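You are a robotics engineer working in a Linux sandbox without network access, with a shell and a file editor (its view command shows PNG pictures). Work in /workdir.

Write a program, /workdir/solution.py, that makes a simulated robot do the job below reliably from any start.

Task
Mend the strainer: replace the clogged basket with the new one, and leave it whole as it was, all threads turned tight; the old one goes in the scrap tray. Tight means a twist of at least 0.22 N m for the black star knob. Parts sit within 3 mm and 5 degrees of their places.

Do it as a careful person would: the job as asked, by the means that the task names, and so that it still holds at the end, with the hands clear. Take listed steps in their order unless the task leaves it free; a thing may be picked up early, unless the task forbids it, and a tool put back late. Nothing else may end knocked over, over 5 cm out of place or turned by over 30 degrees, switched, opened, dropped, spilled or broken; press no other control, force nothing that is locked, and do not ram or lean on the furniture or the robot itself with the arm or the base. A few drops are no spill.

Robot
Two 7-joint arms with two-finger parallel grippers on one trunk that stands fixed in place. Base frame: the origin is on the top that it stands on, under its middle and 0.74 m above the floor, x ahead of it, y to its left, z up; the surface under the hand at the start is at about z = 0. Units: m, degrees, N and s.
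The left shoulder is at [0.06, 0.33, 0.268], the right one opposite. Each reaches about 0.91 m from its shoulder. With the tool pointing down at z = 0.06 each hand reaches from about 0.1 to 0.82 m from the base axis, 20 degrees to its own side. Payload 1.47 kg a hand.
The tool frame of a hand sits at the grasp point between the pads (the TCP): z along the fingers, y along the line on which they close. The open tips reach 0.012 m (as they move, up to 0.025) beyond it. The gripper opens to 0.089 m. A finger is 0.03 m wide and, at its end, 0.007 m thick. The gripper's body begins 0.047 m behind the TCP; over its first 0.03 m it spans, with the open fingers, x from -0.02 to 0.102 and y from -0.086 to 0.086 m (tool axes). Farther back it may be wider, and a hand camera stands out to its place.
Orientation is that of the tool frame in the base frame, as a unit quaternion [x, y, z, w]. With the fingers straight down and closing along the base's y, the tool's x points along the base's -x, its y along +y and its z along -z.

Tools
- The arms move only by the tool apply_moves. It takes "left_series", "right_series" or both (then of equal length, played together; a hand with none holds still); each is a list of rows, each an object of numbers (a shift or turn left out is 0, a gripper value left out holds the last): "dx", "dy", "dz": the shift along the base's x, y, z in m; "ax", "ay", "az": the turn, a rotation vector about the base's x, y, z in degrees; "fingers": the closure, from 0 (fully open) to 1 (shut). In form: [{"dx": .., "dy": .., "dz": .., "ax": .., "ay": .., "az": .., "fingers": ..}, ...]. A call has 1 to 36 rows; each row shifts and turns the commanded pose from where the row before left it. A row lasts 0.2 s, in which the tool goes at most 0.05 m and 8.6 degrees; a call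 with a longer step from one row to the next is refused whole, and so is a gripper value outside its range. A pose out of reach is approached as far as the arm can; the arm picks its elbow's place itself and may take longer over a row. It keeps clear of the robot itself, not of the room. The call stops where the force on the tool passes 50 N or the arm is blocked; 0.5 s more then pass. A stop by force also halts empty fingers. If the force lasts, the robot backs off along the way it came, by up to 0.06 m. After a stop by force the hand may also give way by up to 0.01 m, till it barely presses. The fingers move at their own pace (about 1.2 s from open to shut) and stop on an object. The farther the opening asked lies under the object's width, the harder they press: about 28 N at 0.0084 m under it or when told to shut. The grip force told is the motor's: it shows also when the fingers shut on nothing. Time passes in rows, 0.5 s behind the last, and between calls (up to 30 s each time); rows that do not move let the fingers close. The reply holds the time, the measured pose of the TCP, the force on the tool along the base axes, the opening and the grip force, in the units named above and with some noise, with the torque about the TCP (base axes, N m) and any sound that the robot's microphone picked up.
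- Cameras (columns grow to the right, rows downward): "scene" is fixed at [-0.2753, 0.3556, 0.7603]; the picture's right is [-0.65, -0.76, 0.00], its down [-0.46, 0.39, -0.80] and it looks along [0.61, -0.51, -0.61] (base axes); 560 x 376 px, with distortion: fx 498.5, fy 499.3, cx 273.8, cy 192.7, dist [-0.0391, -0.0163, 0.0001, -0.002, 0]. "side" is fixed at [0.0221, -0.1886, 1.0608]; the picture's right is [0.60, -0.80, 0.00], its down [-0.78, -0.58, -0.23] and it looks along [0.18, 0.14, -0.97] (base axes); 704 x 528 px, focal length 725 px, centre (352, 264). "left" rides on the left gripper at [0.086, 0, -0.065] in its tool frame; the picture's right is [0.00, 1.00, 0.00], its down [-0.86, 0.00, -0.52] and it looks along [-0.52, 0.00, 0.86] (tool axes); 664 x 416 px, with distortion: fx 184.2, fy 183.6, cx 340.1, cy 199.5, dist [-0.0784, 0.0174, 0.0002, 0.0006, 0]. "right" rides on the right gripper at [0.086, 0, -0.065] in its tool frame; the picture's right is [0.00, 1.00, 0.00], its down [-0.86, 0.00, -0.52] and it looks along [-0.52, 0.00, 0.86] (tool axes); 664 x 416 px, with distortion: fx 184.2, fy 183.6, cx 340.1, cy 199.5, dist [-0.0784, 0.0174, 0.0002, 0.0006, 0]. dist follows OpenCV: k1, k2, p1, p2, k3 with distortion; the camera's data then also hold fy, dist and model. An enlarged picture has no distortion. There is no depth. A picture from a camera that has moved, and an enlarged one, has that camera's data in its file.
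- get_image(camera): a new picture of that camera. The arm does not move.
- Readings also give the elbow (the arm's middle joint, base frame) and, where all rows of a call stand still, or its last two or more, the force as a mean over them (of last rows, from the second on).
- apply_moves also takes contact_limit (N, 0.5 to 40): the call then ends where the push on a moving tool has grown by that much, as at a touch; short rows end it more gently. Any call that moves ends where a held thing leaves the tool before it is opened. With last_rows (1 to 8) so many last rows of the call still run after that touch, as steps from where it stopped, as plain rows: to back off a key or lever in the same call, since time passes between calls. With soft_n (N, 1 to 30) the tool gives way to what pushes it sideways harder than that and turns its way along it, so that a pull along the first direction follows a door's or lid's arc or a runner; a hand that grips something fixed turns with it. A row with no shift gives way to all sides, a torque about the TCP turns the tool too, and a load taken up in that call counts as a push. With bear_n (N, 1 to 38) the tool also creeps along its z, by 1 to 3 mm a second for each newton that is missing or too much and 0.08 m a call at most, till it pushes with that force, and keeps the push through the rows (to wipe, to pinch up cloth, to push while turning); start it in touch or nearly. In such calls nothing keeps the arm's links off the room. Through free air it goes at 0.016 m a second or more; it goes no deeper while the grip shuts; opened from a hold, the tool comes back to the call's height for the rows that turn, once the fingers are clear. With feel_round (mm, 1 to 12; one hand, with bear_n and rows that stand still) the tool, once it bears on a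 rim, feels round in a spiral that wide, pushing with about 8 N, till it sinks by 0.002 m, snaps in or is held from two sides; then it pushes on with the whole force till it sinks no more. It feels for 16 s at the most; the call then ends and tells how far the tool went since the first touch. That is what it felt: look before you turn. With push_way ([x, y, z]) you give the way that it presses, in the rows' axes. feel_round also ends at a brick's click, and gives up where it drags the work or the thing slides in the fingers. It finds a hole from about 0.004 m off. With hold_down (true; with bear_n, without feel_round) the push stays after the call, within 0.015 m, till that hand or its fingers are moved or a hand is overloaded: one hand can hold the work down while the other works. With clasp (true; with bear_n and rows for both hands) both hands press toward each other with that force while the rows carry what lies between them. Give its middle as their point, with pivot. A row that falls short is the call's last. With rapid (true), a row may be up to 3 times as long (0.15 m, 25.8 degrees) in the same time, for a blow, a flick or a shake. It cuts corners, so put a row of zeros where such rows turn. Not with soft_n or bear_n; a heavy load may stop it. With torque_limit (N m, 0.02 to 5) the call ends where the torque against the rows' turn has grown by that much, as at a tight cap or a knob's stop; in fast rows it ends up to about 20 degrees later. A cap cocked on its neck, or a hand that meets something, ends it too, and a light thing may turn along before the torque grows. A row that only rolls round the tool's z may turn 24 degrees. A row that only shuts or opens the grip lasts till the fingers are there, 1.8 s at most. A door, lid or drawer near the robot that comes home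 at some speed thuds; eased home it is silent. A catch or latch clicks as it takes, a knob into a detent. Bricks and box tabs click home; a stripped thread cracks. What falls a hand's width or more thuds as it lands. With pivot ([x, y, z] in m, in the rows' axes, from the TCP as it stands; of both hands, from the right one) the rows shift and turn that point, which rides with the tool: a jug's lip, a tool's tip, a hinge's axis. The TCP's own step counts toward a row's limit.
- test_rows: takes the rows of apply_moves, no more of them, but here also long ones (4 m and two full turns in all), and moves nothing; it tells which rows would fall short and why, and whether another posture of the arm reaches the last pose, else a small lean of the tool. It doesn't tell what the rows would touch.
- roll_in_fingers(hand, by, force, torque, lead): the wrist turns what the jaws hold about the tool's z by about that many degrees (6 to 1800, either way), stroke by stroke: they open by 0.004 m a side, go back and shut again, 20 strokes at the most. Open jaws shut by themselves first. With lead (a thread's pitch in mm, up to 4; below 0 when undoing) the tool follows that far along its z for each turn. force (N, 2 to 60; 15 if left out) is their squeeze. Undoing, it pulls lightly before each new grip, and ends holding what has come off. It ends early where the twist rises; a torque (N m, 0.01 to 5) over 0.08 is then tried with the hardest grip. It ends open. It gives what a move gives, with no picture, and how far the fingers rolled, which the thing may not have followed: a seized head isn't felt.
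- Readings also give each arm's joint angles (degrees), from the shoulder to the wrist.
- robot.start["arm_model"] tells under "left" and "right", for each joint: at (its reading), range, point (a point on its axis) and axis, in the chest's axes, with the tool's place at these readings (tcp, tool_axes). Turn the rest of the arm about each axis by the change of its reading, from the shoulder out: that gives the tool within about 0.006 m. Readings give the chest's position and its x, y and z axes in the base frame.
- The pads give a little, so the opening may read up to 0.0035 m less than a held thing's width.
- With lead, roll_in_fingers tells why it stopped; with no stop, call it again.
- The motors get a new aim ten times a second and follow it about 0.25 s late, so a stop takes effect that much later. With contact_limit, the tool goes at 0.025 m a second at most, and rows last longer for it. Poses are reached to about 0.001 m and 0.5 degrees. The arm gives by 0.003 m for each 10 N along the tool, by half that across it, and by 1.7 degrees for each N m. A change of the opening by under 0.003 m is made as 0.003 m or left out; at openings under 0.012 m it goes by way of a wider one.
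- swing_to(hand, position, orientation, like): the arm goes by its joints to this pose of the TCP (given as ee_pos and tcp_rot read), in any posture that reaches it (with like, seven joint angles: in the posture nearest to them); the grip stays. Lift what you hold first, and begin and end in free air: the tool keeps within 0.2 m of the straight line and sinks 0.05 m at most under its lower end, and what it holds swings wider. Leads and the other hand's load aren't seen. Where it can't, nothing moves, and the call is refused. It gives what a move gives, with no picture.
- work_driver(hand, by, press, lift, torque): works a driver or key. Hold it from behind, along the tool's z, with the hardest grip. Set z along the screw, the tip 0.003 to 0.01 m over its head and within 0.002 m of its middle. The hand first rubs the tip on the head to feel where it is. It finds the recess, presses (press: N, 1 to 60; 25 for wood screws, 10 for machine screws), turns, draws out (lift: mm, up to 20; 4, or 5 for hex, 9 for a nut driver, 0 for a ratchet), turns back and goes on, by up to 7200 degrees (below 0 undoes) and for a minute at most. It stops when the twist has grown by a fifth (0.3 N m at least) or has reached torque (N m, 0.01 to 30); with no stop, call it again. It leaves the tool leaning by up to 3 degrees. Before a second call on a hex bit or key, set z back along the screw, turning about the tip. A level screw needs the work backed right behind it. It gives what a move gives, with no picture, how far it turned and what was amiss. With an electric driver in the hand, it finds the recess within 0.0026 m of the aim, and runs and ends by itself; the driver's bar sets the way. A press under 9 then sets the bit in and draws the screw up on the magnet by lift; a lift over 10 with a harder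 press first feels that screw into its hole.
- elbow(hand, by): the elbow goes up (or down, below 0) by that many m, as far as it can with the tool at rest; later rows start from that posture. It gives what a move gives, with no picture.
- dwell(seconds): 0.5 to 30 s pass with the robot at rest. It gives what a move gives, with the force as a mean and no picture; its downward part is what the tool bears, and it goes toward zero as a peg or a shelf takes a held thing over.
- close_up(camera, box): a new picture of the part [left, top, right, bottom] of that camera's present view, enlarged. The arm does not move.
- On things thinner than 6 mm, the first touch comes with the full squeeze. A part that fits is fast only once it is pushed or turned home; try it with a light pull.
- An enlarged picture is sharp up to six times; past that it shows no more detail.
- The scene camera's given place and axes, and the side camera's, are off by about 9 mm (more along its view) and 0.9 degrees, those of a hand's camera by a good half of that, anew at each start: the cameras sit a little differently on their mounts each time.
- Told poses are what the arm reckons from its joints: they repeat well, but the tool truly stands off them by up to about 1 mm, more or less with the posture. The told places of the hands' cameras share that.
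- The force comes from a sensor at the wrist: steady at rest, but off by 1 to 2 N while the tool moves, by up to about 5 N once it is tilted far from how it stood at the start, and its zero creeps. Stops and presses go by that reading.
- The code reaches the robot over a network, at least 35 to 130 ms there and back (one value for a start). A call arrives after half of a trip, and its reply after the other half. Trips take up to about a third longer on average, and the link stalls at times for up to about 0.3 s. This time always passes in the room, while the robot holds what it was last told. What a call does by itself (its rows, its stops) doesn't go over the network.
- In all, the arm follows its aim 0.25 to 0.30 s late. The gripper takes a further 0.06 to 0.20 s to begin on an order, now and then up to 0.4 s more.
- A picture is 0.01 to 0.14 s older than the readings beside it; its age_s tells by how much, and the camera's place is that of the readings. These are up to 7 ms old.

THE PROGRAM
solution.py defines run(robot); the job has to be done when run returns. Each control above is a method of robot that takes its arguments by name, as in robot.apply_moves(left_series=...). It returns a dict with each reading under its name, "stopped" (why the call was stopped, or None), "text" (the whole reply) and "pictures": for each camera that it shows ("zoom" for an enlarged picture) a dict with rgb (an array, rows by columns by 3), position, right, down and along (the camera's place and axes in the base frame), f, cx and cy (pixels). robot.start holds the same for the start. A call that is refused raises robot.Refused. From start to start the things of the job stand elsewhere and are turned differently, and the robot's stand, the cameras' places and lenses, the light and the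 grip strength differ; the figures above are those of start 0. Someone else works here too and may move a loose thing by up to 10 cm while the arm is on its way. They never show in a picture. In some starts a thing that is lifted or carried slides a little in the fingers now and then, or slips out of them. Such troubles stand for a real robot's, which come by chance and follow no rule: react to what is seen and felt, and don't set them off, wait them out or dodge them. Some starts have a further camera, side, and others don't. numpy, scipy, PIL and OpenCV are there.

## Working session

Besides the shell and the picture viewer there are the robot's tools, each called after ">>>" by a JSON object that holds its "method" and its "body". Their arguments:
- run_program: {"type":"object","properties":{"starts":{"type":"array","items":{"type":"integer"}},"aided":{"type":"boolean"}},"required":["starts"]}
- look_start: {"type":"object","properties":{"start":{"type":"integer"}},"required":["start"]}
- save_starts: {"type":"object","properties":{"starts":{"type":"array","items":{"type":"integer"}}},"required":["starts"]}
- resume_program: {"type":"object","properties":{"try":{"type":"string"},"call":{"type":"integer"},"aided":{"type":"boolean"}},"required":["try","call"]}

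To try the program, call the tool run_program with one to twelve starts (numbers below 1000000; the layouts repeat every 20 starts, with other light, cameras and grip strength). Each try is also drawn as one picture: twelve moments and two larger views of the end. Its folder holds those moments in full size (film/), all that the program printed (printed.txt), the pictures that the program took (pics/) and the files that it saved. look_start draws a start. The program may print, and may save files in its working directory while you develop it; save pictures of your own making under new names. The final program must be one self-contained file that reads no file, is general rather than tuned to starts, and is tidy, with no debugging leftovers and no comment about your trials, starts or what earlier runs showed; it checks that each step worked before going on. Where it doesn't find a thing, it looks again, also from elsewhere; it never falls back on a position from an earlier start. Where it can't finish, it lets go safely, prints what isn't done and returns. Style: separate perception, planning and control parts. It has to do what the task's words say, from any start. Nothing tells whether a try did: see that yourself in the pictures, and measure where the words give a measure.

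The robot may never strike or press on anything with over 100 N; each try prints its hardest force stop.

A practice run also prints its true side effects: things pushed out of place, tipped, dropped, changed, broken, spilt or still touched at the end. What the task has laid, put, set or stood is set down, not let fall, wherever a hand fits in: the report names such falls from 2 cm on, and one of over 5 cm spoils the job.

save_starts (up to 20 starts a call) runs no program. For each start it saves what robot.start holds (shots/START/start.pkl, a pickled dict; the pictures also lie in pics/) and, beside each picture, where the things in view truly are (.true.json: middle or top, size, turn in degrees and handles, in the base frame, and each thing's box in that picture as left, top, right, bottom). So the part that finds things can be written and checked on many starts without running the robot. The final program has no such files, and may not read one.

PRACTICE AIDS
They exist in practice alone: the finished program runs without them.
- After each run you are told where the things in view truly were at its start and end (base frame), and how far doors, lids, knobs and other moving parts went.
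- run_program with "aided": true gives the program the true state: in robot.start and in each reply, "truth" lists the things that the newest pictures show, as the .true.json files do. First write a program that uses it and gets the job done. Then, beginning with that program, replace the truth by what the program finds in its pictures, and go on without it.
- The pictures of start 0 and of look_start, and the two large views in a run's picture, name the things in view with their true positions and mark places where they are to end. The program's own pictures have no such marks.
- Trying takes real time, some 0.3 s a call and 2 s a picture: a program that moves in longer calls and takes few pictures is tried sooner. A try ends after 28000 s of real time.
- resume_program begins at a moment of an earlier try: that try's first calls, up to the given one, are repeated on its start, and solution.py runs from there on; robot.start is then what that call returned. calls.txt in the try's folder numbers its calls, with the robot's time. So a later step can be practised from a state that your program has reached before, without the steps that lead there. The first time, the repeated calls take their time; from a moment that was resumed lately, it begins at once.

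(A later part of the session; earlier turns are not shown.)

```bash
cd /workdir && cat src/3_planning.py
```

```text
# ----------------------------------------------------------------------------------------------
# Planning: grips, places and routes. Choices are lists of (cost, tool pose), the cheapest first.
# ----------------------------------------------------------------------------------------------

FLANGE, WRIST_OFFSET, UPPER_ARM, FOREARM = 0.247, 0.076, 0.298, 0.351
TWIST_RANGE = 160
LEAN_RANGE = (-30, 60)
LEANS = (0, -15, 15, -30, 30, 45)
ALL_YAWS = np.arange(0, 360, 15)
HEADROOM = 0.025
LOOKOUT_HEIGHT = 0.30
IMPOSSIBLE = 100
REGRIP_COST = 2.5
WORST_CROWDING = 14


def cheapest_first(choices):
    return sorted((choice for choice in choices if choice[0] < IMPOSSIBLE), key=lambda choice: choice[0])


def least_cost(choices):
    return choices[0][0] if choices else IMPOSSIBLE


def effort(start, end):
    """A small cost that favours the nearer of two choices that are otherwise alike."""
    return level_distance(start.p, end.p) + np.linalg.norm(turn_between(start.R, end.R)) / 400


@cache
def hand_points(gap):
    """Points on the outside of the hand (tool frame); the first eight are the finger tips."""
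    tip, both = finger_tip(gap), np.array([-1, 1])
    return np.vstack([lattice(0.012 * both, [*gap / 2 * both, *(gap / 2 + 0.008) * both], [tip]),
                      lattice(0.018 * both, (gap / 2 + 0.035) * both, [tip - 0.035]),
                      lattice(0.02 * both, steps(0.084, 0.021), [-0.047]),
                      lattice([0.05, 0.075, 0.1], 0.02 * both, [-0.047]),
                      lattice([0.1], 0.02 * both, [-0.09]),
                      *[0.045 * CIRCLE[::4] - back * UP for back in (0.09, 0.14, 0.19, 0.24)]])


def loaded_points(part, held):
    edges = shape_of(part.kind).edges[:, :3]
    outline = np.unique(np.round(edges / 0.012), axis=0, return_index=True)[1]
    return np.vstack([hand_points(part.grip_width + 0.025), held(edges[outline[::1 + len(outline) // 60]])])


def arm_points(shoulder, positions, rotation):
    """For each TCP position, points under the arm's links, and how far the wrist is from the shoulder."""
    axis = rotation[:, 2]
    flange = positions - FLANGE * axis - shoulder
    wrist = flange - WRIST_OFFSET * unit(flange - (flange @ axis)[:, None] * axis)
    stretch = np.linalg.norm(wrist, axis=1, keepdims=True)
    along = np.clip((UPPER_ARM ** 2 - FOREARM ** 2 + stretch ** 2) / (2 * stretch), -UPPER_ARM, UPPER_ARM)
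    way = unit(wrist)
    elbow = along * way + np.sqrt(UPPER_ARM ** 2 - along ** 2) * unit(UP - way[:, 2:] * way)
    links = [0.7 * elbow] + [elbow + share * (wrist - elbow) for share in np.linspace(0, 1, 8)]
    return np.stack(links, axis=1) + shoulder - 0.06 * UP, stretch[:, 0]


@cache
def robot_body(side):
    """The trunk, this arm's pedestal and the other arm at rest."""
    return [(Shape(drum(0.03, 0, 0.6, ANY)), Pose())] + [
        (Shape(drum(*((0.06, 0, 0.33) if name == side else (0.11, 0, 1.0)), ANY)), Pose(shoulder * (1 - UP)))
        for name, shoulder in SHOULDERS.items()]


def home_pose(side):
    return tool_pose(SHOULDERS[side] * [1, 0.9, 0] + [0.27, 0, 0.42], 0)


def standing(pose):
    return pose.tilt < 20


def grip_width(part, pose):
    return part.grip_width if standing(pose) else 2 * part.radius


def open_gap(part, pose):
    return min(grip_width(part, pose) + 0.025, FULL_GAP)


def grip_pose(part, pose, yaw, lean=0):
    """The tool pose that has the part between the pads, with the tips clear of what it rests on."""
    rotation = tool_pose(0 * UP, yaw, lean).R
    height, depth = (part.grip, PAD_MIDDLE) if standing(pose) else (part.waist, PAD_MIDDLE / 2)
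    tool = Pose(pose(height * UP) - depth * rotation[:, 2], rotation)
    floor = pose(shape_of(part.kind).edges[:, :3])[:, 2].min()
    return tool.raised(max(0, floor + 0.002 - tool(hand_points(grip_width(part, pose))[:8])[:, 2].min()))


def upright_lean(held):
    """The lean of the tool at which the held part is upright."""
    return np.degrees(np.arctan2(held.axis[0], -held.axis[2]))


def squared_in_hand(part, pose, tool):
    """The part's pose in the tool frame once the fingers have shut on it and centred it."""
    held, height = tool.inverse() @ pose, part.grip if standing(pose) else part.waist
    return Pose(held(height * UP) * [1, 0, 1], tool_pose(0 * UP, 0, upright_lean(held)).R.T) @ Pose(-height * UP)


def seat_yaws(part, site):
    """The tool's yaws over the strainer: along the bar, or with the hand between the studs."""
    return site.yaw + (np.array([0, 180]) if part is BAR else np.arange(45, 360, 90))


def grip_yaws(part, pose):
    if 20 <= pose.tilt <= 160:
        return heading(pose.axis) + np.array([0, 180])
    return ALL_YAWS if part.kind in ROUND_KINDS else pose.yaw + np.arange(0, 360, 180 if part is BAR else 60)


class Planner:
    """Weighs the poses and routes of one arm among the obstacles."""
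    MARGINS = {0.005: 3.0, 0.02: 1.0, 0.04: 0.3}

    def __init__(self, ground, things, side):
        self.ground, self.side, self.shoulder = ground, side, SHOULDERS[side]
        self.top = np.maximum(ground.height, ground.relief(things))
        solid = np.maximum(self.top, ground.relief(robot_body(side)))
        self.maps = [(self.grown(solid, margin), weight) for margin, weight in self.MARGINS.items()]

    def grown(self, heights, margin):
        size = 2 * round(margin / self.ground.CELL) + 1
        return cv2.dilate(heights, cv2.getStructuringElement(cv2.MORPH_ELLIPSE, (size, size)))

    def azimuth(self, position):
        return heading((position - self.shoulder).T)

    def costs(self, positions, rotation, points):
        """For each TCP position, the cost of crowding the obstacles and of nearing the arm's limits."""
        links, stretch = arm_points(self.shoulder, positions, rotation)
        body = np.concatenate([positions[:, None] + points @ rotation.T, links], axis=1)
        cells = self.ground.cells(body)
        crowding = sum(weight * np.sqrt(ramp(heights[cells] - body[..., 2], 0.001, 0.02).sum(axis=1))
                       for heights, weight in self.maps)
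        twist = np.abs(wrap(heading(rotation[:, 0]) - self.azimuth(positions)))
        return (crowding + 2 * ramp(stretch, 0.59, 0.645) ** 2 + 8 * ramp(stretch, 0.22, 0.1) + twist / 500
                + IMPOSSIBLE * ((stretch > 0.642) | (twist > TWIST_RANGE) | (crowding > WORST_CROWDING)))

    def cost(self, tool, points):
        return self.costs(tool.p[None], tool.R, points)[0]

    def grips(self, part, pose, yaws, leans):
        """The grips on a part; those with which a fallen one can be set upright come cheaper."""
        choices = []
        for yaw, lean in product(yaws, leans):
            tool = grip_pose(part, pose, yaw, lean)
            wanted = upright_lean(tool.inverse() @ pose)
            shortfall = abs(wanted - np.clip(wanted, *LEAN_RANGE))
            choices.append((self.cost(tool, hand_points(open_gap(part, pose))) + abs(lean) / 40 + shortfall / 10, tool))
        return cheapest_first(choices)

    def placings(self, part, held, places, costs, yaws):
        """The tool poses that set the held part down at the places, as nearly upright as can be."""
        lean, points, choices = np.clip(upright_lean(held), *LEAN_RANGE), loaded_points(part, held), []
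        for yaw in yaws:
            rotation = tool_pose(0 * UP, yaw, lean).R
            positions = places + resting(shape_of(part.kind), rotation @ held.R).p - rotation @ held.p
            total = costs + self.costs(positions, rotation, points)
            choices += [(total[i], Pose(positions[i], rotation)) for i in np.argsort(total)[:1]]
        return cheapest_first(choices)

    def room(self, places):
        """How far the bare table reaches round each place."""
        return ndimage.distance_transform_edt(self.top < 0.01)[self.ground.cells(places)] * self.ground.CELL

    def lookouts(self, point, twist):
        """Tool poses from which the camera looks down on the point, as nearly as the arm gets there."""
        offsets = lattice(steps(0.36, 0.04), steps(0.36, 0.04), [0])
        positions = np.array([point[0], point[1], LOOKOUT_HEIGHT]) + offsets
        unseen, points, choices = self.grown(self.ground.height, 0.02) > self.ground.LEVELS[-1], hand_points(FULL_GAP), []
        for extra in (0, -30, 30):
            rotation = tool_pose(0 * UP, self.azimuth(point) + twist + extra).R
            over_unseen = unseen[self.ground.cells(positions[:, None] + points @ rotation.T)].any(axis=1)
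            total = self.costs(positions, rotation, points) + 25 * np.linalg.norm(offsets, axis=1) + 8 * over_unseen
            choices += [(total[i] + abs(extra) / 60, Pose(positions[i], rotation)) for i in np.argsort(total)[:40:8]]
        return cheapest_first(choices)

    def strokes(self, knob, pose):
        """The spans of yaw through which the hand can turn a knob: (cost, lowest yaw, span)."""
        azimuth = self.azimuth(pose.p)
        yaws = azimuth + wrap(pose.yaw - azimuth, 60) + steps(180, 10)
        costs = np.array([self.cost(grip_pose(knob, pose, yaw), hand_points(open_gap(knob, pose)))
                          + IMPOSSIBLE * (abs(yaw - azimuth) > TWIST_RANGE) for yaw in yaws])
        return cheapest_first((costs[i:i + 1 + span // 10].max() + (240 - span) / 80, yaws[i], span)
                              for span in (240, 180, 120) for i in range(0, len(yaws) - span // 10, 6))

    def routes(self, start, end, points):
        """Ways to a clear height over the end, each of them a lift and a flight that keeps low."""
        first, last = (np.array([self.azimuth(tool.p), level_distance(tool.p, self.shoulder),
                                 wrap(tool.yaw - self.azimuth(tool.p)), tool.lean]) for tool in (start, end))
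        count = 2 + int(level_distance(start.p, end.p) / 0.02 + np.abs(last - first)[2:].max() / 8)
        even = np.linspace(0, 1, count)
        early, late = np.clip(2 * even, 0, 1), np.clip(2 * even - 1, 0, 1)
        heights, choices = self.grown(self.top, 0.025), []
        for travel, turning, penalty in ((even, even, 0), (late, early, 0.5), (early, late, 0.5)):
            values = first + (last - first) * np.column_stack([travel, travel, turning, turning])
            poses = [tool_pose(self.shoulder * (1 - UP) + radius * toward(azimuth), azimuth + twist, lean)
                     for azimuth, radius, twist, lean in values]
            needs = np.array([(heights[self.ground.cells(body)] - body[:, 2]).max() + HEADROOM
                              for body in (pose(points) for pose in poses)])
            needs = np.maximum(needs, start.p[2] + even * min(end.p[2] - start.p[2], 0))
            needs[-1] = max(needs[-1], end.p[2])
            apart = np.abs(np.subtract.outer(np.arange(count), np.arange(count)))
            levels = (needs - 0.03 * np.maximum(apart - 1, 0)).max(axis=1)
            flight = [pose.at_height(level) for pose, level in zip(poses, levels)]
            cost = penalty + 10 * levels.mean() + max(self.cost(pose, points) % IMPOSSIBLE for pose in flight)
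            choices.append((cost, [[start.at_height(levels[0])], [*flight, end.at_height(needs[-1])]]))
        return [legs for _, legs in cheapest_first(choices)]


class Goal:
    """Where a part is to be set down and by which hands.

    The tool may lean by max_lean for it, and the part may touch down too early by slack.
    """
    sides, yaws, max_lean, slack = tuple(SHOULDERS), ALL_YAWS, 180, 0.012

    def __init__(self, scene, part):
        self.scene, self.part, self.misses = scene, part, 0

    def obstacles(self):
        return self.scene.things(self.part)

    def note_miss(self, place):
        self.misses += 1

    def wants_new_grip(self):
        """After two misses with one grip, the part is better set down and taken anew."""
        wanted, self.misses = self.misses >= 2, self.misses % 2
        return wanted

    def placings(self, side, held):
        if side not in self.sides or abs(upright_lean(held)) > self.max_lean:
            return []
        planner = Planner(self.scene.ground, self.obstacles(), side)
        return planner.placings(self.part, held, *self.places(planner), self.yaws)

    def prospects(self):
        """The cost of setting the part down, for each hand and lean that it may be taken with."""
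        return {(side, lean): abs(lean) / 40 + least_cost(self.placings(
            side, grip_pose(self.part, Pose(), 0, lean).inverse())) for side in SHOULDERS for lean in LEANS}

    def direct_placings(self, side, held):
        """The placings that are no worse than taking the part anew in another way."""
        limit = min(self.prospects().values()) + REGRIP_COST
        return [choice for choice in self.placings(side, held) if choice[0] < limit]


class SeatGoal(Goal):
    max_lean, slack = 12, 0.0025

    def __init__(self, scene, part, side):
        super().__init__(scene, part)
        self.sides, self.yaws, self.place = (side,), seat_yaws(part, scene.site), scene.seat(part).p

    def obstacles(self):
        return self.scene.things(self.part, strainer=False)

    def places(self, planner):
        return self.place[None], np.zeros(1)

    def reached(self):
        pose = self.scene.poses[self.part]
        return np.linalg.norm(pose.p - self.scene.seat(self.part).p) < 0.0025 and pose.tilt < 4


class StudGoal(SeatGoal):
    """A knob goes on where the thread begins, with the wrist wound up for the first stroke."""
    max_lean = 3

    def __init__(self, scene, knob, side, yaw):
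        super().__init__(scene, knob, side)
        self.yaws, self.place[2] = [yaw], THREAD_START


class TrayGoal(Goal):
    max_lean = max(LEANS) + 5

    def places(self, planner):
        offsets = lattice(steps(0.03, 0.015), steps(0.02, 0.01), [TRAY_FLOOR])
        return self.scene.poses[TRAY](offsets), 20 * np.linalg.norm(offsets, axis=1)

    def obstacles(self):
        return self.scene.things(self.part, TRAY)

    def reached(self):
        middle = (self.scene.poses[TRAY].inverse() @ self.scene.poses[self.part])(self.part.height / 2 * UP)
        return np.all(np.abs(middle) < np.array(TRAY_SIZE) / 2 + [-0.015, -0.015, 0.03])


class TableGoal(Goal):
    """A free place near the strainer, from which these hands can take the part again."""

    def __init__(self, scene, part, takers):
        super().__init__(scene, part)
        self.takers = takers

    def places(self, planner):
        places = self.scene.site(lattice(steps(0.36, 0.02), steps(0.36, 0.02), [0]))
        room = planner.room(places) - min(self.part.radius, 0.06)
        tray = np.abs(self.scene.poses[TRAY].inverse()(places))
        costs = (6 * np.linalg.norm(places - self.scene.seat(self.part).p * (1 - UP), axis=1)
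                 + 6 * ramp(room, 0.06, 0) ** 2 + IMPOSSIBLE * np.all(tray < np.array(TRAY_SIZE) / 2, axis=1))
        for side in self.takers:
            reach = np.linalg.norm((places - SHOULDERS[side])[:, :2], axis=1)
            costs += 3 * ramp(reach, 0.58, 0.70) + 3 * ramp(reach, 0.32, 0.22)
        best = np.argsort(costs)[:300]
        return places[best], costs[best]

    def note_miss(self, place):
        self.scene.ground.block(Shape(drum(self.part.radius, 0, 0.04, ANY)), Pose(place))

    def prospects(self):
        return dict.fromkeys(product(SHOULDERS, LEANS), 0)

    def direct_placings(self, side, held):
        return self.placings(side, held)

    def reached(self):
        return not self.scene.on_strainer(self.part)


def choose_grips(scene, part, goal, sides, busy_side):
    """The hand to take the part with, and its grips, with a view to where the part has to go."""
    pose, mounted = scene.poses[part], scene.on_strainer(part)
    prospects = goal.prospects()
    by_regrip = min(prospects.values()) + REGRIP_COST
    yaws, leans = (seat_yaws(part, scene.site), [0]) if mounted else (grip_yaws(part, pose), LEANS)
    choices = {}
    for side in sides:
        planner = Planner(scene.ground, scene.things(part, strainer=not mounted), side)
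        choices[side] = cheapest_first(
            (cost + (side != busy_side) + min(prospects[side, round(tool.lean)], by_regrip) * standing(pose), tool)
            for cost, tool in planner.grips(part, pose, yaws, leans))
    side = min(sides, key=lambda name: least_cost(choices[name]))
    return side, choices[side]


def choose_main_side(scene):
    """The hand that works on the strainer."""
    def cost(side):
        planner = Planner(scene.ground, scene.things(strainer=False), side)
        total = sum(least_cost(planner.strokes(knob, scene.seat(knob))) for knob in KNOBS)
        total += least_cost(planner.grips(OLD_BASKET, scene.seat(OLD_BASKET), seat_yaws(OLD_BASKET, scene.site), [0]))
        for part in {NEW_BASKET, TRAY} & set(scene.poses):
            planner = Planner(scene.ground, scene.things(part), side)
            total += min(least_cost(planner.grips(NEW_BASKET, scene.poses[part], ALL_YAWS, [0])), REGRIP_COST)
        return total

    return min(SHOULDERS, key=cost)


def search_lookouts(centre):
    """(point, twist, reach) for a search that begins at the centre and widens."""
    near = [(centre, twist, reach) for twist, reach in ((0, 0.2), (130, 0.35), (-130, 0.35))]
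    return near + [(centre + 0.25 * toward(angle), twist, 0.7) for angle in range(0, 360, 90) for twist in (-80, 80)]
```

```bash
cd /workdir && cat src/5_job.py
```

```text
# ----------------------------------------------------------------------------------------------
# Control: the steps of the work, each with its checks
# ----------------------------------------------------------------------------------------------

STRAINER_SPOTTED, PART_SPOTTED, CALIBRATED, SEEN, SEEN_IN_HAND = 0.17, 0.38, 0.5, 0.4, 0.27
WORK_CENTRE = np.array([0.35, 0.0, 0.0])
ATTEMPTS = 12
SNUG_TORQUE, TIGHT_TORQUE = 0.1, 0.22
THREAD_TURN = (THREAD_START - KNOBS[0].seat[2]) / THREAD_PITCH * 360


class Worker:
    def __init__(self, robot):
        self.arms = {side: Arm(robot, side) for side in SHOULDERS}
        self.views = [arm.first_view for arm in self.arms.values()]
        self.arm = self.main = self.scene = None
        self.missing, self.strokes = [], {}

    # Getting about

    def planner(self):
        return Planner(self.scene.ground, self.scene.things(self.arm.load), self.arm.side)

    def approach(self, choices, gap=None, then=()):
        """Goes to a clear height over the first choice that the arm can reach, and gives it."""
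        arm, planner = self.arm, self.planner()
        start = arm.tool
        points = loaded_points(arm.load, arm.held) if arm.load else np.vstack(
            [hand_points(round(width, 3)) for width in (arm.gap, gap or arm.gap)])
        for _, tool in cheapest_first((cost + effort(start, tool), tool) for cost, tool in choices)[:16]:
            for lift, flight in planner.routes(start, tool, points):
                if arm.reaches([*lift, *flight, tool, *then]):
                    arm.follow([lift, flight], gap)
                    return tool
        return None

    def engage(self, side):
        """Lets this arm take over from the other."""
        if self.arm.side != side:
            self.approach([(0, home_pose(self.arm.side))])
            self.arm.swing_to_rest()
            self.arm = self.arms[side]
            self.arm.swing_home()
        if not self.arm.calibrated:
            self.calibrate()

    def back_off(self):
        with suppress(Setback):
            if not self.arm.load:
                self.arm.set_gap(self.arm.gap + 0.02)
            self.arm.follow([[self.arm.tool.raised(0.05)]])

    def keep_trying(self, step, *arguments):
        """Repeats a step till it tells that it is done, searching for whatever gets lost."""
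        last = None
        for _ in range(ATTEMPTS):
            try:
                while self.missing:
                    self.search(self.missing[-1])
                    self.missing.pop()
                if step(*arguments):
                    return
            except Setback as setback:
                last = setback
                if isinstance(setback, Lost):
                    self.note_loss(setback.part)
                self.back_off()
        raise Trouble(last or 'it was tried too often')

    def note_loss(self, part):
        if part is self.arm.load:
            self.scene.poses[part] = upright(self.arm.tool.p * (1 - UP))
            self.arm.release(0.02)
        if part not in self.missing:
            self.missing.append(part)

    # Looking

    def survey(self):
        for arm in sorted(self.arms.values(), key=lambda arm: abs(arm.tool.p[1])):
            arm.swing_home()
        self.scene = Scene(self.spot_strainer())
        self.map_table()
        self.main = choose_main_side(self.scene)
        self.arm = self.arms[self.main]
        next(arm for arm in self.arms.values() if arm is not self.arm).swing_to_rest()
        self.scene.set_site(self.calibrate())
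        self.map_table()
        for part in (TRAY, NEW_BASKET):
            if part not in self.scene.poses:
                self.search(part)

    def spot_strainer(self):
        for angle in (0, 110, -220):
            for arm in self.arms.values():
                if angle:
                    arm.play(roll_rows(angle))
                self.views.append(arm.view())
            found = candidates('strainer', self.views, WORK_CENTRE, 0.6)
            if found and found[0][0] > STRAINER_SPOTTED:
                return found[0][1]
        raise Trouble('the strainer is nowhere to be seen')

    def map_table(self):
        scene = self.scene
        for arm in self.arms.values():
            arm.lens.table_colour = table_colour([view for view in self.views if view.lens is arm.lens], scene.site)
        for part in (TRAY, NEW_BASKET):
            found = candidates(part.kind, self.views, scene.site.p, 0.6, scene.things(part))
            if found and found[0][0] > PART_SPOTTED:
                scene.poses[part] = found[0][1]
        scene.ground = Ground(self.views, scene.site, scene.things())

    def calibrate(self):
        """Looks at the strainer from three sides; gives its pose as this arm's camera has it."""
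        arm, site, parts = self.arm, self.scene.site, self.scene.showing()
        for twists in ((-110, 0, 110), (130, 20, -90)):
            views = []
            for twist in twists:
                if self.approach(self.planner().lookouts(site.p, twist)):
                    self.views.append(arm.view())
                    views.append(arm.zoom(site(strainer_shape(parts).edges[:, :3]), 0.025))
            if len(views) > 1:
                score, site = calibrate(views, site, parts)
                if score > CALIBRATED:
                    arm.calibrated = True
                    return site
        raise Trouble('the strainer could not be measured')

    def zoom_on(self, part, pose, margin):
        return self.arm.zoom(pose(shape_of(part.kind).edges[:, :3]), margin)

    def in_the_way(self, part):
        """What may hide the part from the camera."""
        arm = self.arm
        load = [(shape_of(arm.load.kind), arm.tool @ arm.held)] if arm.load not in (None, part) else []
        return self.scene.things(part, arm.load) + load

    def look(self, part, reach=0.012):
        """Measures the part where it is thought to be."""
        pose = self.scene.poses[part]
        score, pose = measure_resting(part.kind, pose, self.zoom_on(part, pose, reach + 0.005),
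                                      self.in_the_way(part), reach)
        if score < SEEN:
            raise Lost(part)
        self.scene.poses[part] = pose

    def look_at_load(self):
        """Measures how the load sits in the fingers, and tells whether that could be seen."""
        arm, part = self.arm, self.arm.load
        score, held = measure_held(part.kind, arm.held, self.zoom_on(part, arm.tool @ arm.held, 0.012),
                                   self.in_the_way(part))
        if score > SEEN_IN_HAND:
            arm.held = held
        return score > SEEN_IN_HAND

    def search(self, part):
        scene = self.scene
        centre = scene.poses.get(part, scene.site).p * (1 - UP)
        views = []
        for point, twist, reach in search_lookouts(centre):
            if self.approach(self.planner().lookouts(point, twist)):
                views.append(self.arm.view())
                scene.ground.carve(views[-1:], scene.site)
                score, pose = max(self.sightings(part, views[-3:], centre, reach), key=lambda fit: fit[0],
                                  default=(0, None))
                if score > SEEN:
                    scene.poses[part] = pose
                    scene.ground.clear(scene.things(self.arm.load))
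                    return
        raise Trouble(f'the {part.name} is nowhere to be seen')

    def sightings(self, part, views, centre, reach):
        """Takes a closer look at each place in sight where the part may be: (likeness, pose)."""
        scene, shape, others = self.scene, shape_of(part.kind), self.in_the_way(part)
        if part.seat and level_distance(centre, scene.site.p) < 0.15:
            view = self.zoom_on(part, scene.seat(part), 0.04)
            for height in (0, 0.008, 0.014, 0.025):
                yield measure_resting(part.kind, scene.seat(part).raised(height), view, others, 0.012 * (height > 0))
        apart = partial(table_round, shape, view=views[-1], table=table_pixels(views[-1], scene.site), others=others)
        found = [(score, pose) for fallen in (False, True)
                 for score, pose in candidates(part.kind, views, centre, reach, others, fallen, scene.ground)
                 if score > 0.15 and apart(pose) > 0.35 and views[-1].shows(pose(shape.middle)[None], others)[0]
                 and not scene.taken(part, pose(shape.middle))]
        for pose in distinct(shape, found, 4):
            score, pose = identify(part.kind, pose(shape.middle), self.zoom_on(part, pose, 0.03), others)
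            yield score * ramp(apart(pose), 0.3, 0.65), pose

    # Taking and setting down

    def fetch(self, part, goal):
        scene = self.scene
        sides = [self.main] if scene.on_strainer(part) else list(SHOULDERS)
        looked_from = None
        for _ in range(6):
            side, choices = choose_grips(scene, part, goal, sides, self.arm.side)
            self.engage(side)
            tool = self.approach(choices, open_gap(part, scene.poses[part]))
            if tool is None:
                sides.remove(side)
                if not sides:
                    raise Trouble(f'the {part.name} is out of reach')
            elif looked_from and level_distance(tool.p, looked_from.p) < 0.015:
                self.take(part, tool)
                self.arm.load, self.arm.held = part, squared_in_hand(part, scene.poses[part], self.arm.tool)
                return
            else:
                self.look(part)
                looked_from = tool
        raise Setback(f'the {part.name} would not keep still')

    def take(self, part, tool):
        """Goes down round the part, makes sure that it is still there, and shuts the fingers."""
        arm = self.arm
        arm.feel_to(tool, 8)
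        self.look(part, 0.004)
        if arm.tool.p[2] > tool.p[2] + 0.005:
            raise Setback(f'the hand met something on its way to the {part.name}')
        arm.set_gap(0)
        if abs(arm.gap - grip_width(part, self.scene.poses[part])) > 0.007:
            raise Lost(part)

    def set_down(self, goal):
        """Lowers the load on to the goal, still gripped; tells whether this grip allowed that."""
        arm, part = self.arm, self.arm.load
        if not self.approach(goal.direct_placings(arm.side, arm.held)):
            return False
        if isinstance(goal, TrayGoal):
            self.look(TRAY)
        if not self.look_at_load() and not isinstance(goal, TableGoal):
            return False
        tool = self.approach(goal.direct_placings(arm.side, arm.held))
        if tool is None:
            return False
        wanted = tool @ arm.held
        arm.feel_to(tool.raised(-0.004), 5)
        if arm.tool.p[2] > tool.p[2] + goal.slack:
            self.look_at_load()
            if (arm.tool @ arm.held).p[2] > wanted.p[2] + goal.slack:
                goal.note_miss(wanted.p)
                raise Setback(f'the {part.name} would not go down into its place')
        self.scene.poses[part] = wanted if not standing(wanted) else upright(wanted.p, wanted.yaw)
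        return True

    def let_go(self, part):
        """Opens the fingers, rises, and makes sure that the part stands where it was put."""
        self.arm.release(open_gap(part, self.scene.poses[part]))
        self.approach([(0, self.arm.tool)])
        if not standing(self.scene.poses[part]):
            raise Lost(part)
        self.look(part, 0.006)

    def advance(self, part, goal):
        """Does the next thing that brings the part to its goal; tells whether it is there."""
        if not self.arm.load:
            if goal.reached():
                return True
            if part in KNOBS and self.scene.on_strainer(part):
                self.unscrew(part)
            else:
                self.fetch(part, goal)
        if goal.wants_new_grip() or not self.set_down(goal):
            if not self.set_down(TableGoal(self.scene, part, goal.sides)):
                raise Trouble(f'there is no free place for the {part.name}')
        elif isinstance(goal, StudGoal):
            self.run_down(part)
        self.let_go(part)
        return False

    # Turning the knobs

    def take_knob(self, knob, to_tighten):
        """Grips a knob on its stud, at the start of a stroke."""
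        scene = self.scene
        for looked in (False, True):
            pose = scene.poses[knob]
            if level_distance(pose.p, scene.seat(knob).p) < 0.004:
                pose = upright(scene.seat(knob).at_height(pose.p[2]).p, pose.yaw)
            planner = Planner(scene.ground, scene.things(strainer=False), self.main)
            for _, low, span in planner.strokes(knob, pose)[:8]:
                sweep = [grip_pose(knob, pose, yaw) for yaw in low + np.arange(0, span + 1, 60)]
                sweep = sweep[::-1] if to_tighten else sweep
                if self.approach([(0, sweep[0])], open_gap(knob, pose), sweep):
                    self.strokes[knob] = (low, span)
                    break
            else:
                raise Trouble(f'the hand has no room to turn the {knob.name}')
            if not looked:
                self.look(knob, 0.006)
        self.take(knob, sweep[0])
        scene.poses[knob] = pose

    def unscrew(self, knob):
        """Turns the knob, stroke by stroke, till it comes off at a light pull."""
        self.engage(self.main)
        arm = self.arm
        self.take_knob(knob, to_tighten=False)
        span, position = self.strokes[knob][1], grip_pose(knob, self.scene.poses[knob], 0).p
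        for _ in range(int(1.6 * THREAD_TURN / span)):
            position = position + span / 360 * THREAD_PITCH * UP
            arm.play([*roll_rows(span, span / 360 * THREAD_PITCH), STILL, STILL])
            weight = arm.reading('wrist_force')[2]
            arm.play([{'dz': 0.003}, STILL, STILL, STILL])
            if weight - arm.reading('wrist_force')[2] < 3:
                if not arm.feel_to(arm.tool.raised(0.006), 6):
                    arm.load, arm.held = knob, grip_pose(knob, Pose(), 0).inverse()
                    return
            arm.play([{'dz': -0.003}])
            arm.regrip(-span, position)
        raise Setback(f'the {knob.name} would not come off')

    def run_down(self, knob):
        """Turns the gripped knob down its stud, stroke by stroke, till it is snug."""
        arm, (low, span) = self.arm, self.strokes[knob]
        seat, turned = self.scene.seat(knob), 0
        arm.load = None
        arm.play([{'dz': -0.001}])
        for _ in range(int(1.6 * THREAD_TURN / span)):
            stroke = (arm.tool.yaw - low + 30) % 360 - 30
            snug = arm.play(roll_rows(-stroke, -stroke / 360 * THREAD_PITCH), torque_limit=SNUG_TORQUE)
            left = (arm.tool.yaw - low + 30) % 360 - 30
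            turned += stroke - left
            if snug and turned > 0.8 * THREAD_TURN:
                self.scene.poses[knob] = upright(seat.p, arm.tool.yaw)
                return
            foot = seat.raised(max(THREAD_TURN - turned, 0) / 360 * THREAD_PITCH)
            arm.regrip(60 * ((span - left + 6) // 60), grip_pose(knob, foot, 0).p)
        raise Lost(knob)

    def tighten(self, knob):
        """Turns a snug knob on in small steps; tells whether the twist grew to the torque wanted."""
        arm = self.arm
        self.take_knob(knob, to_tighten=True)
        left, twists, tight = self.strokes[knob][1], [0.0] * 8, False
        while left > 0 and not tight:
            step = 4 if max(twists[-3:]) > SNUG_TORQUE else 8
            arm.play([*roll_rows(-step), STILL, STILL])
            left -= step
            twists.append(arm.reading('torque')[2])
            tight = np.mean(twists[-3:]) > 1.6 * TIGHT_TORQUE or np.mean(twists[-8:]) > 1.2 * TIGHT_TORQUE
        self.scene.poses[knob] = upright(self.scene.seat(knob).p, arm.tool.yaw)
        self.let_go(knob)
        return tight and SeatGoal(self.scene, knob, self.main).reached()

    # The steps of the job

    def take_off(self, part):
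        self.keep_trying(self.advance, part, TableGoal(self.scene, part, [self.main]))

    def scrap(self, part):
        self.keep_trying(self.advance, part, TrayGoal(self.scene, part))

    def put_on(self, part):
        goal = (StudGoal(self.scene, part, self.main, sum(self.strokes[part])) if part in KNOBS
                else SeatGoal(self.scene, part, self.main))
        self.keep_trying(self.advance, part, goal)

    def make_tight(self, knob):
        self.keep_trying(self.tighten, knob)

    def withdraw(self):
        """Sets down whatever is still held, and takes the hand out of the way."""
        arm = self.arm
        if arm is None:
            return
        with suppress(Setback, Trouble):
            if arm.load and self.set_down(TableGoal(self.scene, arm.load, [])):
                arm.release(FULL_GAP)
        self.back_off()
        with suppress(Setback):
            self.approach([(0, home_pose(arm.side))])


# ----------------------------------------------------------------------------------------------
# The job
# ----------------------------------------------------------------------------------------------

def run(robot):
    worker = Worker(robot)
    steps_left = [('look over the table', worker.survey)]
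    for words, step, parts in (('take the {} off', worker.take_off, (*KNOBS, BAR, BELL, PLUG)),
                               ('put the {} in the scrap tray', worker.scrap, (OLD_BASKET,)),
                               ('put the {} in its place', worker.put_on, (NEW_BASKET, PLUG, BELL, BAR, *KNOBS)),
                               ('tighten the {}', worker.make_tight, KNOBS)):
        steps_left += [(words.format(part.name), partial(step, part)) for part in parts]
    try:
        while steps_left:
            steps_left[0][1]()
            steps_left.pop(0)
        print('The strainer is mended, and the clogged basket is in the scrap tray.')
    except (Trouble, Setback, robot.Refused) as trouble:
        print(f'Stopped: {trouble}. Not done: {"; ".join(words for words, _ in steps_left)}.')
    worker.withdraw()
```

```bash
cd /workdir && cat dev/hooks.py dev/dropper.py dev/sd.py dev/lg.sh dev/eng.py dev/sub.py; cat /tmp/a.py; ls runs | tail -30
```

```text
# ---- dev hooks (not in the final file) ----
import time as _time, pickle as _pickle, traceback as _tb
np.set_printoptions(precision=4, suppress=True, linewidth=220)
_LOG = open('log.txt', 'w'); _S = dict(n=0, t=0, truth=[], robot=None, depth=0)
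def _log(*a): print(f"{_S['n']:4d} {_S['t']:6.1f}", ' ' * _S['depth'], *a, file=_LOG, flush=True)
_NAMES = {'knob': 'knob', 'bar': 'clamp bar', 'bell': 'bell', 'plug': 'plug', 'old basket': 'clogged', 'new basket': 'new basket', 'tray': 'tray'}
class _Spy:
    def __init__(s, r): s._r = r; s.start = r.start; s.Refused = r.Refused
    def __getattr__(s, name):
        def call(**k):
            _S['n'] += 1
            try: r = getattr(s._r, name)(**k)
            except s._r.Refused as e: _log('REFUSED', name, str(e)[:200]); raise
            if r.get('clock') is not None: _S['t'] = r['clock']
            if 'truth' in r and r.get('pictures'): _S['truth'] = r['truth']
            ex = [l for l in r['text'].split('\n') if any(w in l for w in ('out of reach', 'fall short', 'sound', 'heard'))]
            if r.get('stopped') or ex: _log('  .', name, (r.get('stopped') or '')[:110], '|', ' / '.join(ex)[:170])
            return r
        return call
def _err(kind, pose):
    L = [t for t in _S['truth'] if _NAMES[kind] in t['name'] and 'centre' in t]
    if not L: return ''
    h = {'knob': .022, 'bar': .012, 'bell': .108, 'plug': .035, 'tray': .04}.get(kind, .072); c = pose(h / 2 * UP)
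    t = min(L, key=lambda t: np.linalg.norm(c - t['centre']))
    return f"err {((c - t['centre']) * 1000).round(1)} ttilt {t['tilt']}"
def _ps(p): return f'{p.p} yaw {p.yaw:.0f} tilt {p.tilt:.0f}'
def _wrapf(name, after):
    f = globals()[name]
    def g(*a, **k):
        t = _time.process_time(); r = f(*a, **k); after(r, _time.process_time() - t, *a, **k); return r
    globals()[name] = g
def _save(tag, kind, pose, view, others):
    pic, lens, tool, gap = view.source
    _pickle.dump(dict(kind=kind, pose=(pose.p, pose.R), pic=pic, mount=(lens.mount.p, lens.mount.R), table=lens.table_colour, tool=(tool.p, tool.R), gap=gap, truth=_S['truth']), open(f"m_{_S['n']}_{tag}.pkl", 'wb'))
def _a_rest(r, dt, kind, pose, view, others, *a):
    if _S.get('quiet'): return
    _log('  rest', kind, f'{r[0]:.2f}', _ps(r[1]), _err(kind, r[1]))
    if r[0] < .47: _save('rest', kind, pose, view, others)
def _a_held(r, dt, kind, held, view, others):
    _log('  held', kind, f'{r[0]:.2f}', 'moved', ((r[1].p - held.p) * 1000).round(1), f'lean {upright_lean(r[1]):.1f}', _err(kind, view.tool @ r[1]))
    if r[0] < .33: _save('held', kind, held, view, others)
_wrapf('measure_resting', _a_rest); _wrapf('measure_held', _a_held)
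_idf = identify
def identify(kind, point, view, others):
    _S['quiet'] = 1; r = _idf(kind, point, view, others); _S['quiet'] = 0
    _log('  identify', kind, f'{r[0]:.2f}', _ps(r[1]), _err(kind, r[1])); _save('id', kind, Pose(point), view, others); return r
_wrapf('candidates', lambda r, dt, kind, *a, **k: _log('  cand', kind, f'{dt:.1f}s', [(round(float(s), 2), p.p[:2].round(3).tolist(), round(p.tilt)) for s, p in r[:3]]))
_wrapf('calibrate', lambda r, dt, views, *a: _log('  calib', f'{r[0]:.2f}', _ps(r[1]), (views[0].lens.mount.p * 1000).round(1), _err('bar', r[1].raised(.152))))
_wrapf('choose_main_side', lambda r, dt, *a: _log('  main', r))
_wrapf('choose_grips', lambda r, dt, *a: _log('  grips', r[0], f'{dt:.1f}s', [(round(float(c), 1), round(t.yaw), round(t.lean)) for c, t in r[1][:3]]))
def _wrapm(cls, name, after=None, before=True):
    f = getattr(cls, name)
    def g(self, *a, **k):
        if before: _log(name, *[getattr(x, 'name', type(x).__name__ if isinstance(x, Goal) else x) for x in a if isinstance(x, (Part, Goal, str))])
        _S['depth'] += 1
        try: r = f(self, *a, **k)
        except (Setback, Trouble) as e:
            if not hasattr(e, 'told'): e.told = 1; _log('!!', type(e).__name__, str(e)[:150])
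            raise
        finally: _S['depth'] -= 1
        if after: after(self, r, *a, **k)
        return r
    setattr(cls, name, g)
for _n in ('take_off', 'scrap', 'put_on', 'make_tight', 'search', 'fetch', 'set_down', 'unscrew', 'run_down', 'withdraw', 'let_go', 'calibrate'): _wrapm(Worker, _n)
_wrapm(Worker, 'approach', lambda s, r, ch, *a, **k: _log('  at', s.arm.side, s.arm.tool.p, f'yaw {s.arm.tool.yaw:.0f} lean {s.arm.tool.lean:.0f}', 'NONE' if r is None else f'cost {[c for c, t in ch if t is r][0]:.1f}'), False)
_wrapm(Worker, 'take', lambda s, r, *a: _log('  gap', s.arm.gap), False)
_wrapm(Worker, 'take_knob', lambda s, r, k, *a, **kw: _log('  stroke', np.round(s.strokes[k])), False)
_wrapm(Arm, 'feel_to', lambda s, r, pose, f: _log('  felt', r, 'dz', round((s.tool.p[2] - pose.p[2]) * 1000, 1), s.reading('wrist_force')), False)
def _a_play(s, r, rows, **k):
    if any(abs(x.get('az', 0)) > 10 or x.get('az') in (-4, -8) or x.get('dz') == .003 for x in rows) and not any('ax' in x for x in rows):
        _log('   ~', s.tool.p, f'{s.tool.yaw:.0f}', s.gap, s.reading('wrist_force'), s.reading('torque'))
_wrapm(Arm, 'play', _a_play, False)
def _a_map(s, r):
    G = s.scene.ground; im = cv2.applyColorMap((np.minimum(G.height / .28, 1) * 255).astype(np.uint8), cv2.COLORMAP_JET); im[G.height == 0] = 200; im[G.relief(s.scene.things()) > 0] = 0
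    cv2.imwrite('ground.png', im[::-1, ::-1])
_wrapm(Worker, 'map_table', _a_map, False)
_run = run
def run(robot):
    try: _run(_Spy(robot))
    except Exception as e: _log(_tb.format_exc()); print("CRASH", repr(e)[:100])
    finally: _log('END')
def _vs(view):
    pic, lens, tool, gap = view.source
    return dict(pic=pic, mount=(lens.mount.p, lens.mount.R), table=lens.table_colour, tool=(tool.p, tool.R), gap=gap)
_sg = Worker.sightings
def _sightings(s, part, views, centre, reach):
    t = _time.process_time(); truth = _S['truth']; sc = s.scene
    _pickle.dump(dict(part=part.name, views=[_vs(v) for v in views], centre=centre, reach=reach, truth=truth, site=(sc.site.p, sc.site.R), ground=sc.ground.height.astype(np.float32),
        poses={p.name: (q.p, q.R) for p, q in sc.poses.items()}, load=s.arm.load and s.arm.load.name), open(f"s_{_S['n']}.pkl", 'wb'))
    r = list(_sg(s, part, views, centre, reach))
    _log('  sight', f'{_time.process_time() - t:.0f}s', [(round(float(a), 2), round(b.tilt)) for a, b in r], 'truth', [(t['centre'], t['tilt']) for t in truth if _NAMES[part.kind] in t['name'] and 'centre' in t])
    return r
Worker.sightings = _sightings
# dev: takes the strainer apart, then lets parts fall to try the recovery
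class _Stand(TableGoal):
    def reached(self): return standing(self.scene.poses[self.part]) and not self.scene.on_strainer(self.part)
_search = Worker.search
def _checked_search(s, part):
    sc = s.scene; centre = sc.poses[part].p * (1 - UP); views = []
    for point, twist, reach in search_lookouts(centre)[:4]:
        if s.approach(s.planner().lookouts(point, twist)):
            views.append(s.arm.view()); sc.ground.carve(views[-1:], sc.site)
            L = [t for t in _S['truth'] if _NAMES[part.kind] in t['name'] and 'centre' in t and not sc.taken(part, np.array(t['centre']))]
            score, pose = max(s.sightings(part, views[-3:], centre, reach), key=lambda f: f[0], default=(0, None))
            if not L:
                _log('SEARCH', part.name, 'not in view', f'{score:.2f}'); continue
            c = np.array(L[0]['centre'])
            ok = pose is not None and np.linalg.norm(pose(part.height / 2 * UP) - c) < .008 and abs(pose.tilt - L[0]['tilt']) < 15
            _log('SEARCH', part.name, 'ok' if ok and score > SEEN else 'FALSE' if score > SEEN else 'missed', f'{score:.2f}', c, 'tilt', L[0]['tilt'], 'from', round(level_distance(c, centre), 3))
            if not (ok and score > SEEN):
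                if len(views) < 2: continue
                score, pose = identify(part.kind, c, s.zoom_on(part, Pose(c - part.height / 2 * UP), .04), s.in_the_way(part))
                if score < .3: continue
            sc.poses[part] = pose; sc.ground.clear(sc.things(s.arm.load)); return
    raise Trouble('gone')
Worker.search = _checked_search
def _run(robot):
    w = Worker(robot); rng = np.random.default_rng(int(robot.start['left_ee_pos'][0] * 1e5))
    w.survey()
    parts = [*KNOBS, BAR, BELL, PLUG]
    for p in parts: w.take_off(p)
    order = [PLUG, KNOBS[0], BELL, NEW_BASKET, BAR, KNOBS[1], PLUG, BELL, NEW_BASKET, KNOBS[0]]; gone = set()
    k = int(rng.integers(4))
    for p in order[k:] + order[:k]:
        if p in gone or _S['t'] > 1500: continue
        g = _Stand(w.scene, p, [w.main])
        def drop():
            if not w.arm.load: w.fetch(p, g)
            h = rng.uniform(.06, .16); d = toward(rng.uniform(0, 360)) * .02
            w.arm.follow([[w.arm.tool.raised(h)]])
            w.arm.load = None; w.arm.play([dict(fingers_row(w.arm.gap + .012), dz=.01, dx=d[0] / 4, dy=d[1] / 4)] + [dict(dz=.005, dx=d[0] / 2, dy=d[1] / 2)] * 2); w.arm.load = p
            _log('DROP', p.name, round(h, 2)); w.note_loss(p); w.back_off(); return True
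        try:
            w.keep_trying(drop); t0 = _S['t']; w.keep_trying(w.advance, p, g); _log('RECOVERED', p.name, round(_S['t'] - t0))
        except Trouble as e:
            _log('GAVE UP', p.name, e); gone.add(p); w.missing.clear()
            if w.arm.load: w.arm.release(.089)
import sys,glob,time,pickle,os
exec(''.join(open(f).read() for f in sorted(glob.glob('/workdir/src/[123]*.py'))),globals())
np.set_printoptions(precision=3,suppress=True,linewidth=200)
PARTS={p.name:p for p in (*KNOBS,BAR,BELL,PLUG,OLD_BASKET,NEW_BASKET,TRAY)}
NAMES={'knob':'knob','bar':'clamp bar','bell':'bell','plug':'plug','old basket':'clogged','new basket':'new basket','tray':'tray'}
def mkview(d):
    L=Lens(); L.mount=Pose(*d['mount']); L.table_colour=d['table']; return View(d['pic'],L,Pose(*d['tool']),d['gap'])
def load(f):
    d=pickle.load(open(f,'rb')); sc=Scene(Pose(*d['site'])); sc.poses={PARTS[n]:Pose(*q) for n,q in d['poses'].items()}
    sc.ground=Ground.__new__(Ground); sc.ground.height=d['ground'].astype(float); part=PARTS[d['part']]
    others=[sc.poses[p](p.height/2*UP) for p in sc.poses if p is not part and p.kind==part.kind]
    T=[t for t in d['truth'] if NAMES[part.kind] in t['name'] and 'valve' not in t['name'] and 'centre' in t and all(np.linalg.norm(o-t['centre'])>.02 for o in others)]
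    return d,sc,part,[mkview(v) for v in d['views']],T[0] if T else None
def files(pat='*'): return sorted(glob.glob(f'/workdir/runs/{pat}/s_*.pkl'),key=lambda f:(f.split('/')[-2],int(f.split('_')[-1][:-4])))
def tag(f): return f.split('/')[-2].replace('_start','.')+'/'+f.split('/')[-1][:-4]
def sheet(ims,cols,w,h,out='t'):
    rows=-(-len(ims)//cols); M=np.zeros((rows*h,cols*w,3),np.uint8)
    for i,(im,txt) in enumerate(ims):
        a=cv2.resize(np.clip(im,0,255).astype(np.uint8),(w,h),interpolation=cv2.INTER_AREA); cv2.putText(a,txt,(2,11),0,.38,(255,255,0),1); M[i//cols*h:][:h,i%cols*w:][:,:w]=a
    cv2.imwrite(f'/workdir/v/{out}.png',M[...,::-1])
import json
from PIL import Image
def raw(run,n):
    f=sorted(g for g in glob.glob(f'/workdir/runs/{run}/pics/*_*t.png'))
    L={'left':Lens(),'right':Lens()}; V=[]
    for g in f[:n]:
        j=json.load(open(g[:-3]+'json')); j['rgb']=np.array(Image.open(g).convert('RGB'))
        cam=Pose(j['position'],np.column_stack([j['right'],j['down'],j['along']]))
        tool=cam@Pose([.086,0,-.065],Rotation.from_matrix(np.array([[0,1,0],[-.857,0,-.515],[-.515,0,.857]]).T).as_matrix()).inverse()
        V.append(View(j,L['left' if 'left' in g else 'right'],tool,.089))
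    return V
#!/bin/sh
# lg.sh run_start from to [width]
grep -v '   ~' /workdir/runs/$1/log.txt | awk -v a=$2 -v b=$3 '$1+0>=a && $1+0<=b && $1 ~ /^[0-9]+$/' | grep -v 'changed by as much' | sed 's/  */ /g; s/the commanded pose.*//; s/right hand/RH/; s/left hand/LH/' | cut -c1-${4:-150}
import sys,glob,time; sys.path.insert(0,'/workdir/dev')
exec(''.join(open(f).read() for f in sorted(glob.glob('/workdir/src/[12]*.py'))),globals())
from rec import *
np.set_printoptions(precision=4,suppress=True,linewidth=200)
def view(r,lens):
    return View(dict(r['pic'],rgb=rgb(r)),lens,Pose(r['pos'],Rotation.from_quat(r['quat']).as_matrix()),r['gap'])
def overlay(v,shape,pose,others=(),n=400,im=None,k=1):
    if im is None: im=cv2.resize(v.rgb.astype(np.uint8),None,fx=k,fy=k,interpolation=cv2.INTER_CUBIC)
    p,_=edge_samples(shape,pose,v,others,n)
    for u in v.project(pose(p)): cv2.circle(im,tuple(int(round(c)) for c in (u+0.5)*k-0.5),0 if k<2 else 1,(0,255,0),-1)
    return im
def tr(r,name,near=None):
    L=[t for t in r['truth'] if name in t['name'] and 'centre' in t]
    return min(L,key=lambda t:0 if near is None else np.linalg.norm(np.array(t['centre'])-near)) if L else None
RUNS=sorted(g.split('/')[-1] for g in glob.glob('/workdir/runs/012_*'))
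def grid(*axes): return np.array(list(product(*axes)),float)
def calib(S,V,site,lens,spans=(.003,.002,.001,.001),free=(.003,.003,1e-6,1e-6,1e-6,1.)):
    a=np.arange(-.016,.0161,.002); sh=grid(a,a,a); A=[];b=[]
    for v in V:
        c=v.coarse(site.p+UP*.1,.001); sc=likeness(S,site,c,sh,count=160); b.append(sh[sc.argmax()]); A.append(np.c_[np.eye(3)[:,:2],-v.camera.R])
    u=np.linalg.lstsq(np.vstack(A),np.hstack(b),rcond=None)[0]
    m=lens.mount@Pose(u[2:]); site=site.shifted([*u[:2],0])
    lens.mount=m
    u=fit_edges(S,V,lambda u,v:(nudged(site,u[6:]),nudged(v.told@m,u[:6])),np.array([.005]*3+[.6]*3+list(free)),spans,count=500)
    lens.mount=nudged(m,u[:6]); return nudged(site,u[6:])
def mstr(m): return np.r_[m.p*1000,turn_between(np.eye(3),m.R)].round(2)
def sub(p, a, b, n=1):
    p='/workdir/'+p; s=open(p).read(); assert s.count(a)>=1, (p,a); assert n==0 or s.count(a)==n, (p,a,s.count(a)); open(p,'w').write(s.replace(a,b))
exec(open('/workdir/dev/sd.py').read())
last=set()
for f in files('015*'):
    d,sc,part,V,T=load(f)
    if T is None or T['centre'][2]>.07: continue
    key=(f.split('/')[-2],part.name,tuple(np.round(T['centre'],2)),len(V))
    if key in last or len(V)>2: continue
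    last.add(key); c=np.array(T['centre']); t=time.time(); sh=shape_of(part.kind)
    C=[(s,p) for s,p in candidates(part.kind,V,d['centre'],d['reach'],sc.things(part),sc.ground) if not sc.taken(part,p(sh.middle))]
    hit=[level_distance(p(sh.middle),c)<.025 for s,p in C]
    print(tag(f)[4:],part.kind,T['tilt'],len(V),f'{time.time()-t:.0f}s','rank',hit.index(True) if any(hit) else '-', 'true %.2f'%max([s for (s,p),h in zip(C,hit) if h],default=0),'false %.2f'%max([s for (s,p),h in zip(C,hit) if not h],default=0), 'd %.2f'%level_distance(c,d['centre']))
011_start17
011_start2
011_start4
011_start5
011_start9
012_start100
012_start101
012_start102
012_start103
012_start105
012_start107
012_start108
012_start110
012_start111
012_start114
012_start116
012_start118
013_start3
013_start5
014_start3
014_start5
015_start0
015_start1
015_start11
015_start13
015_start4
015_start5
015_start7
015_start9
016_start7
```

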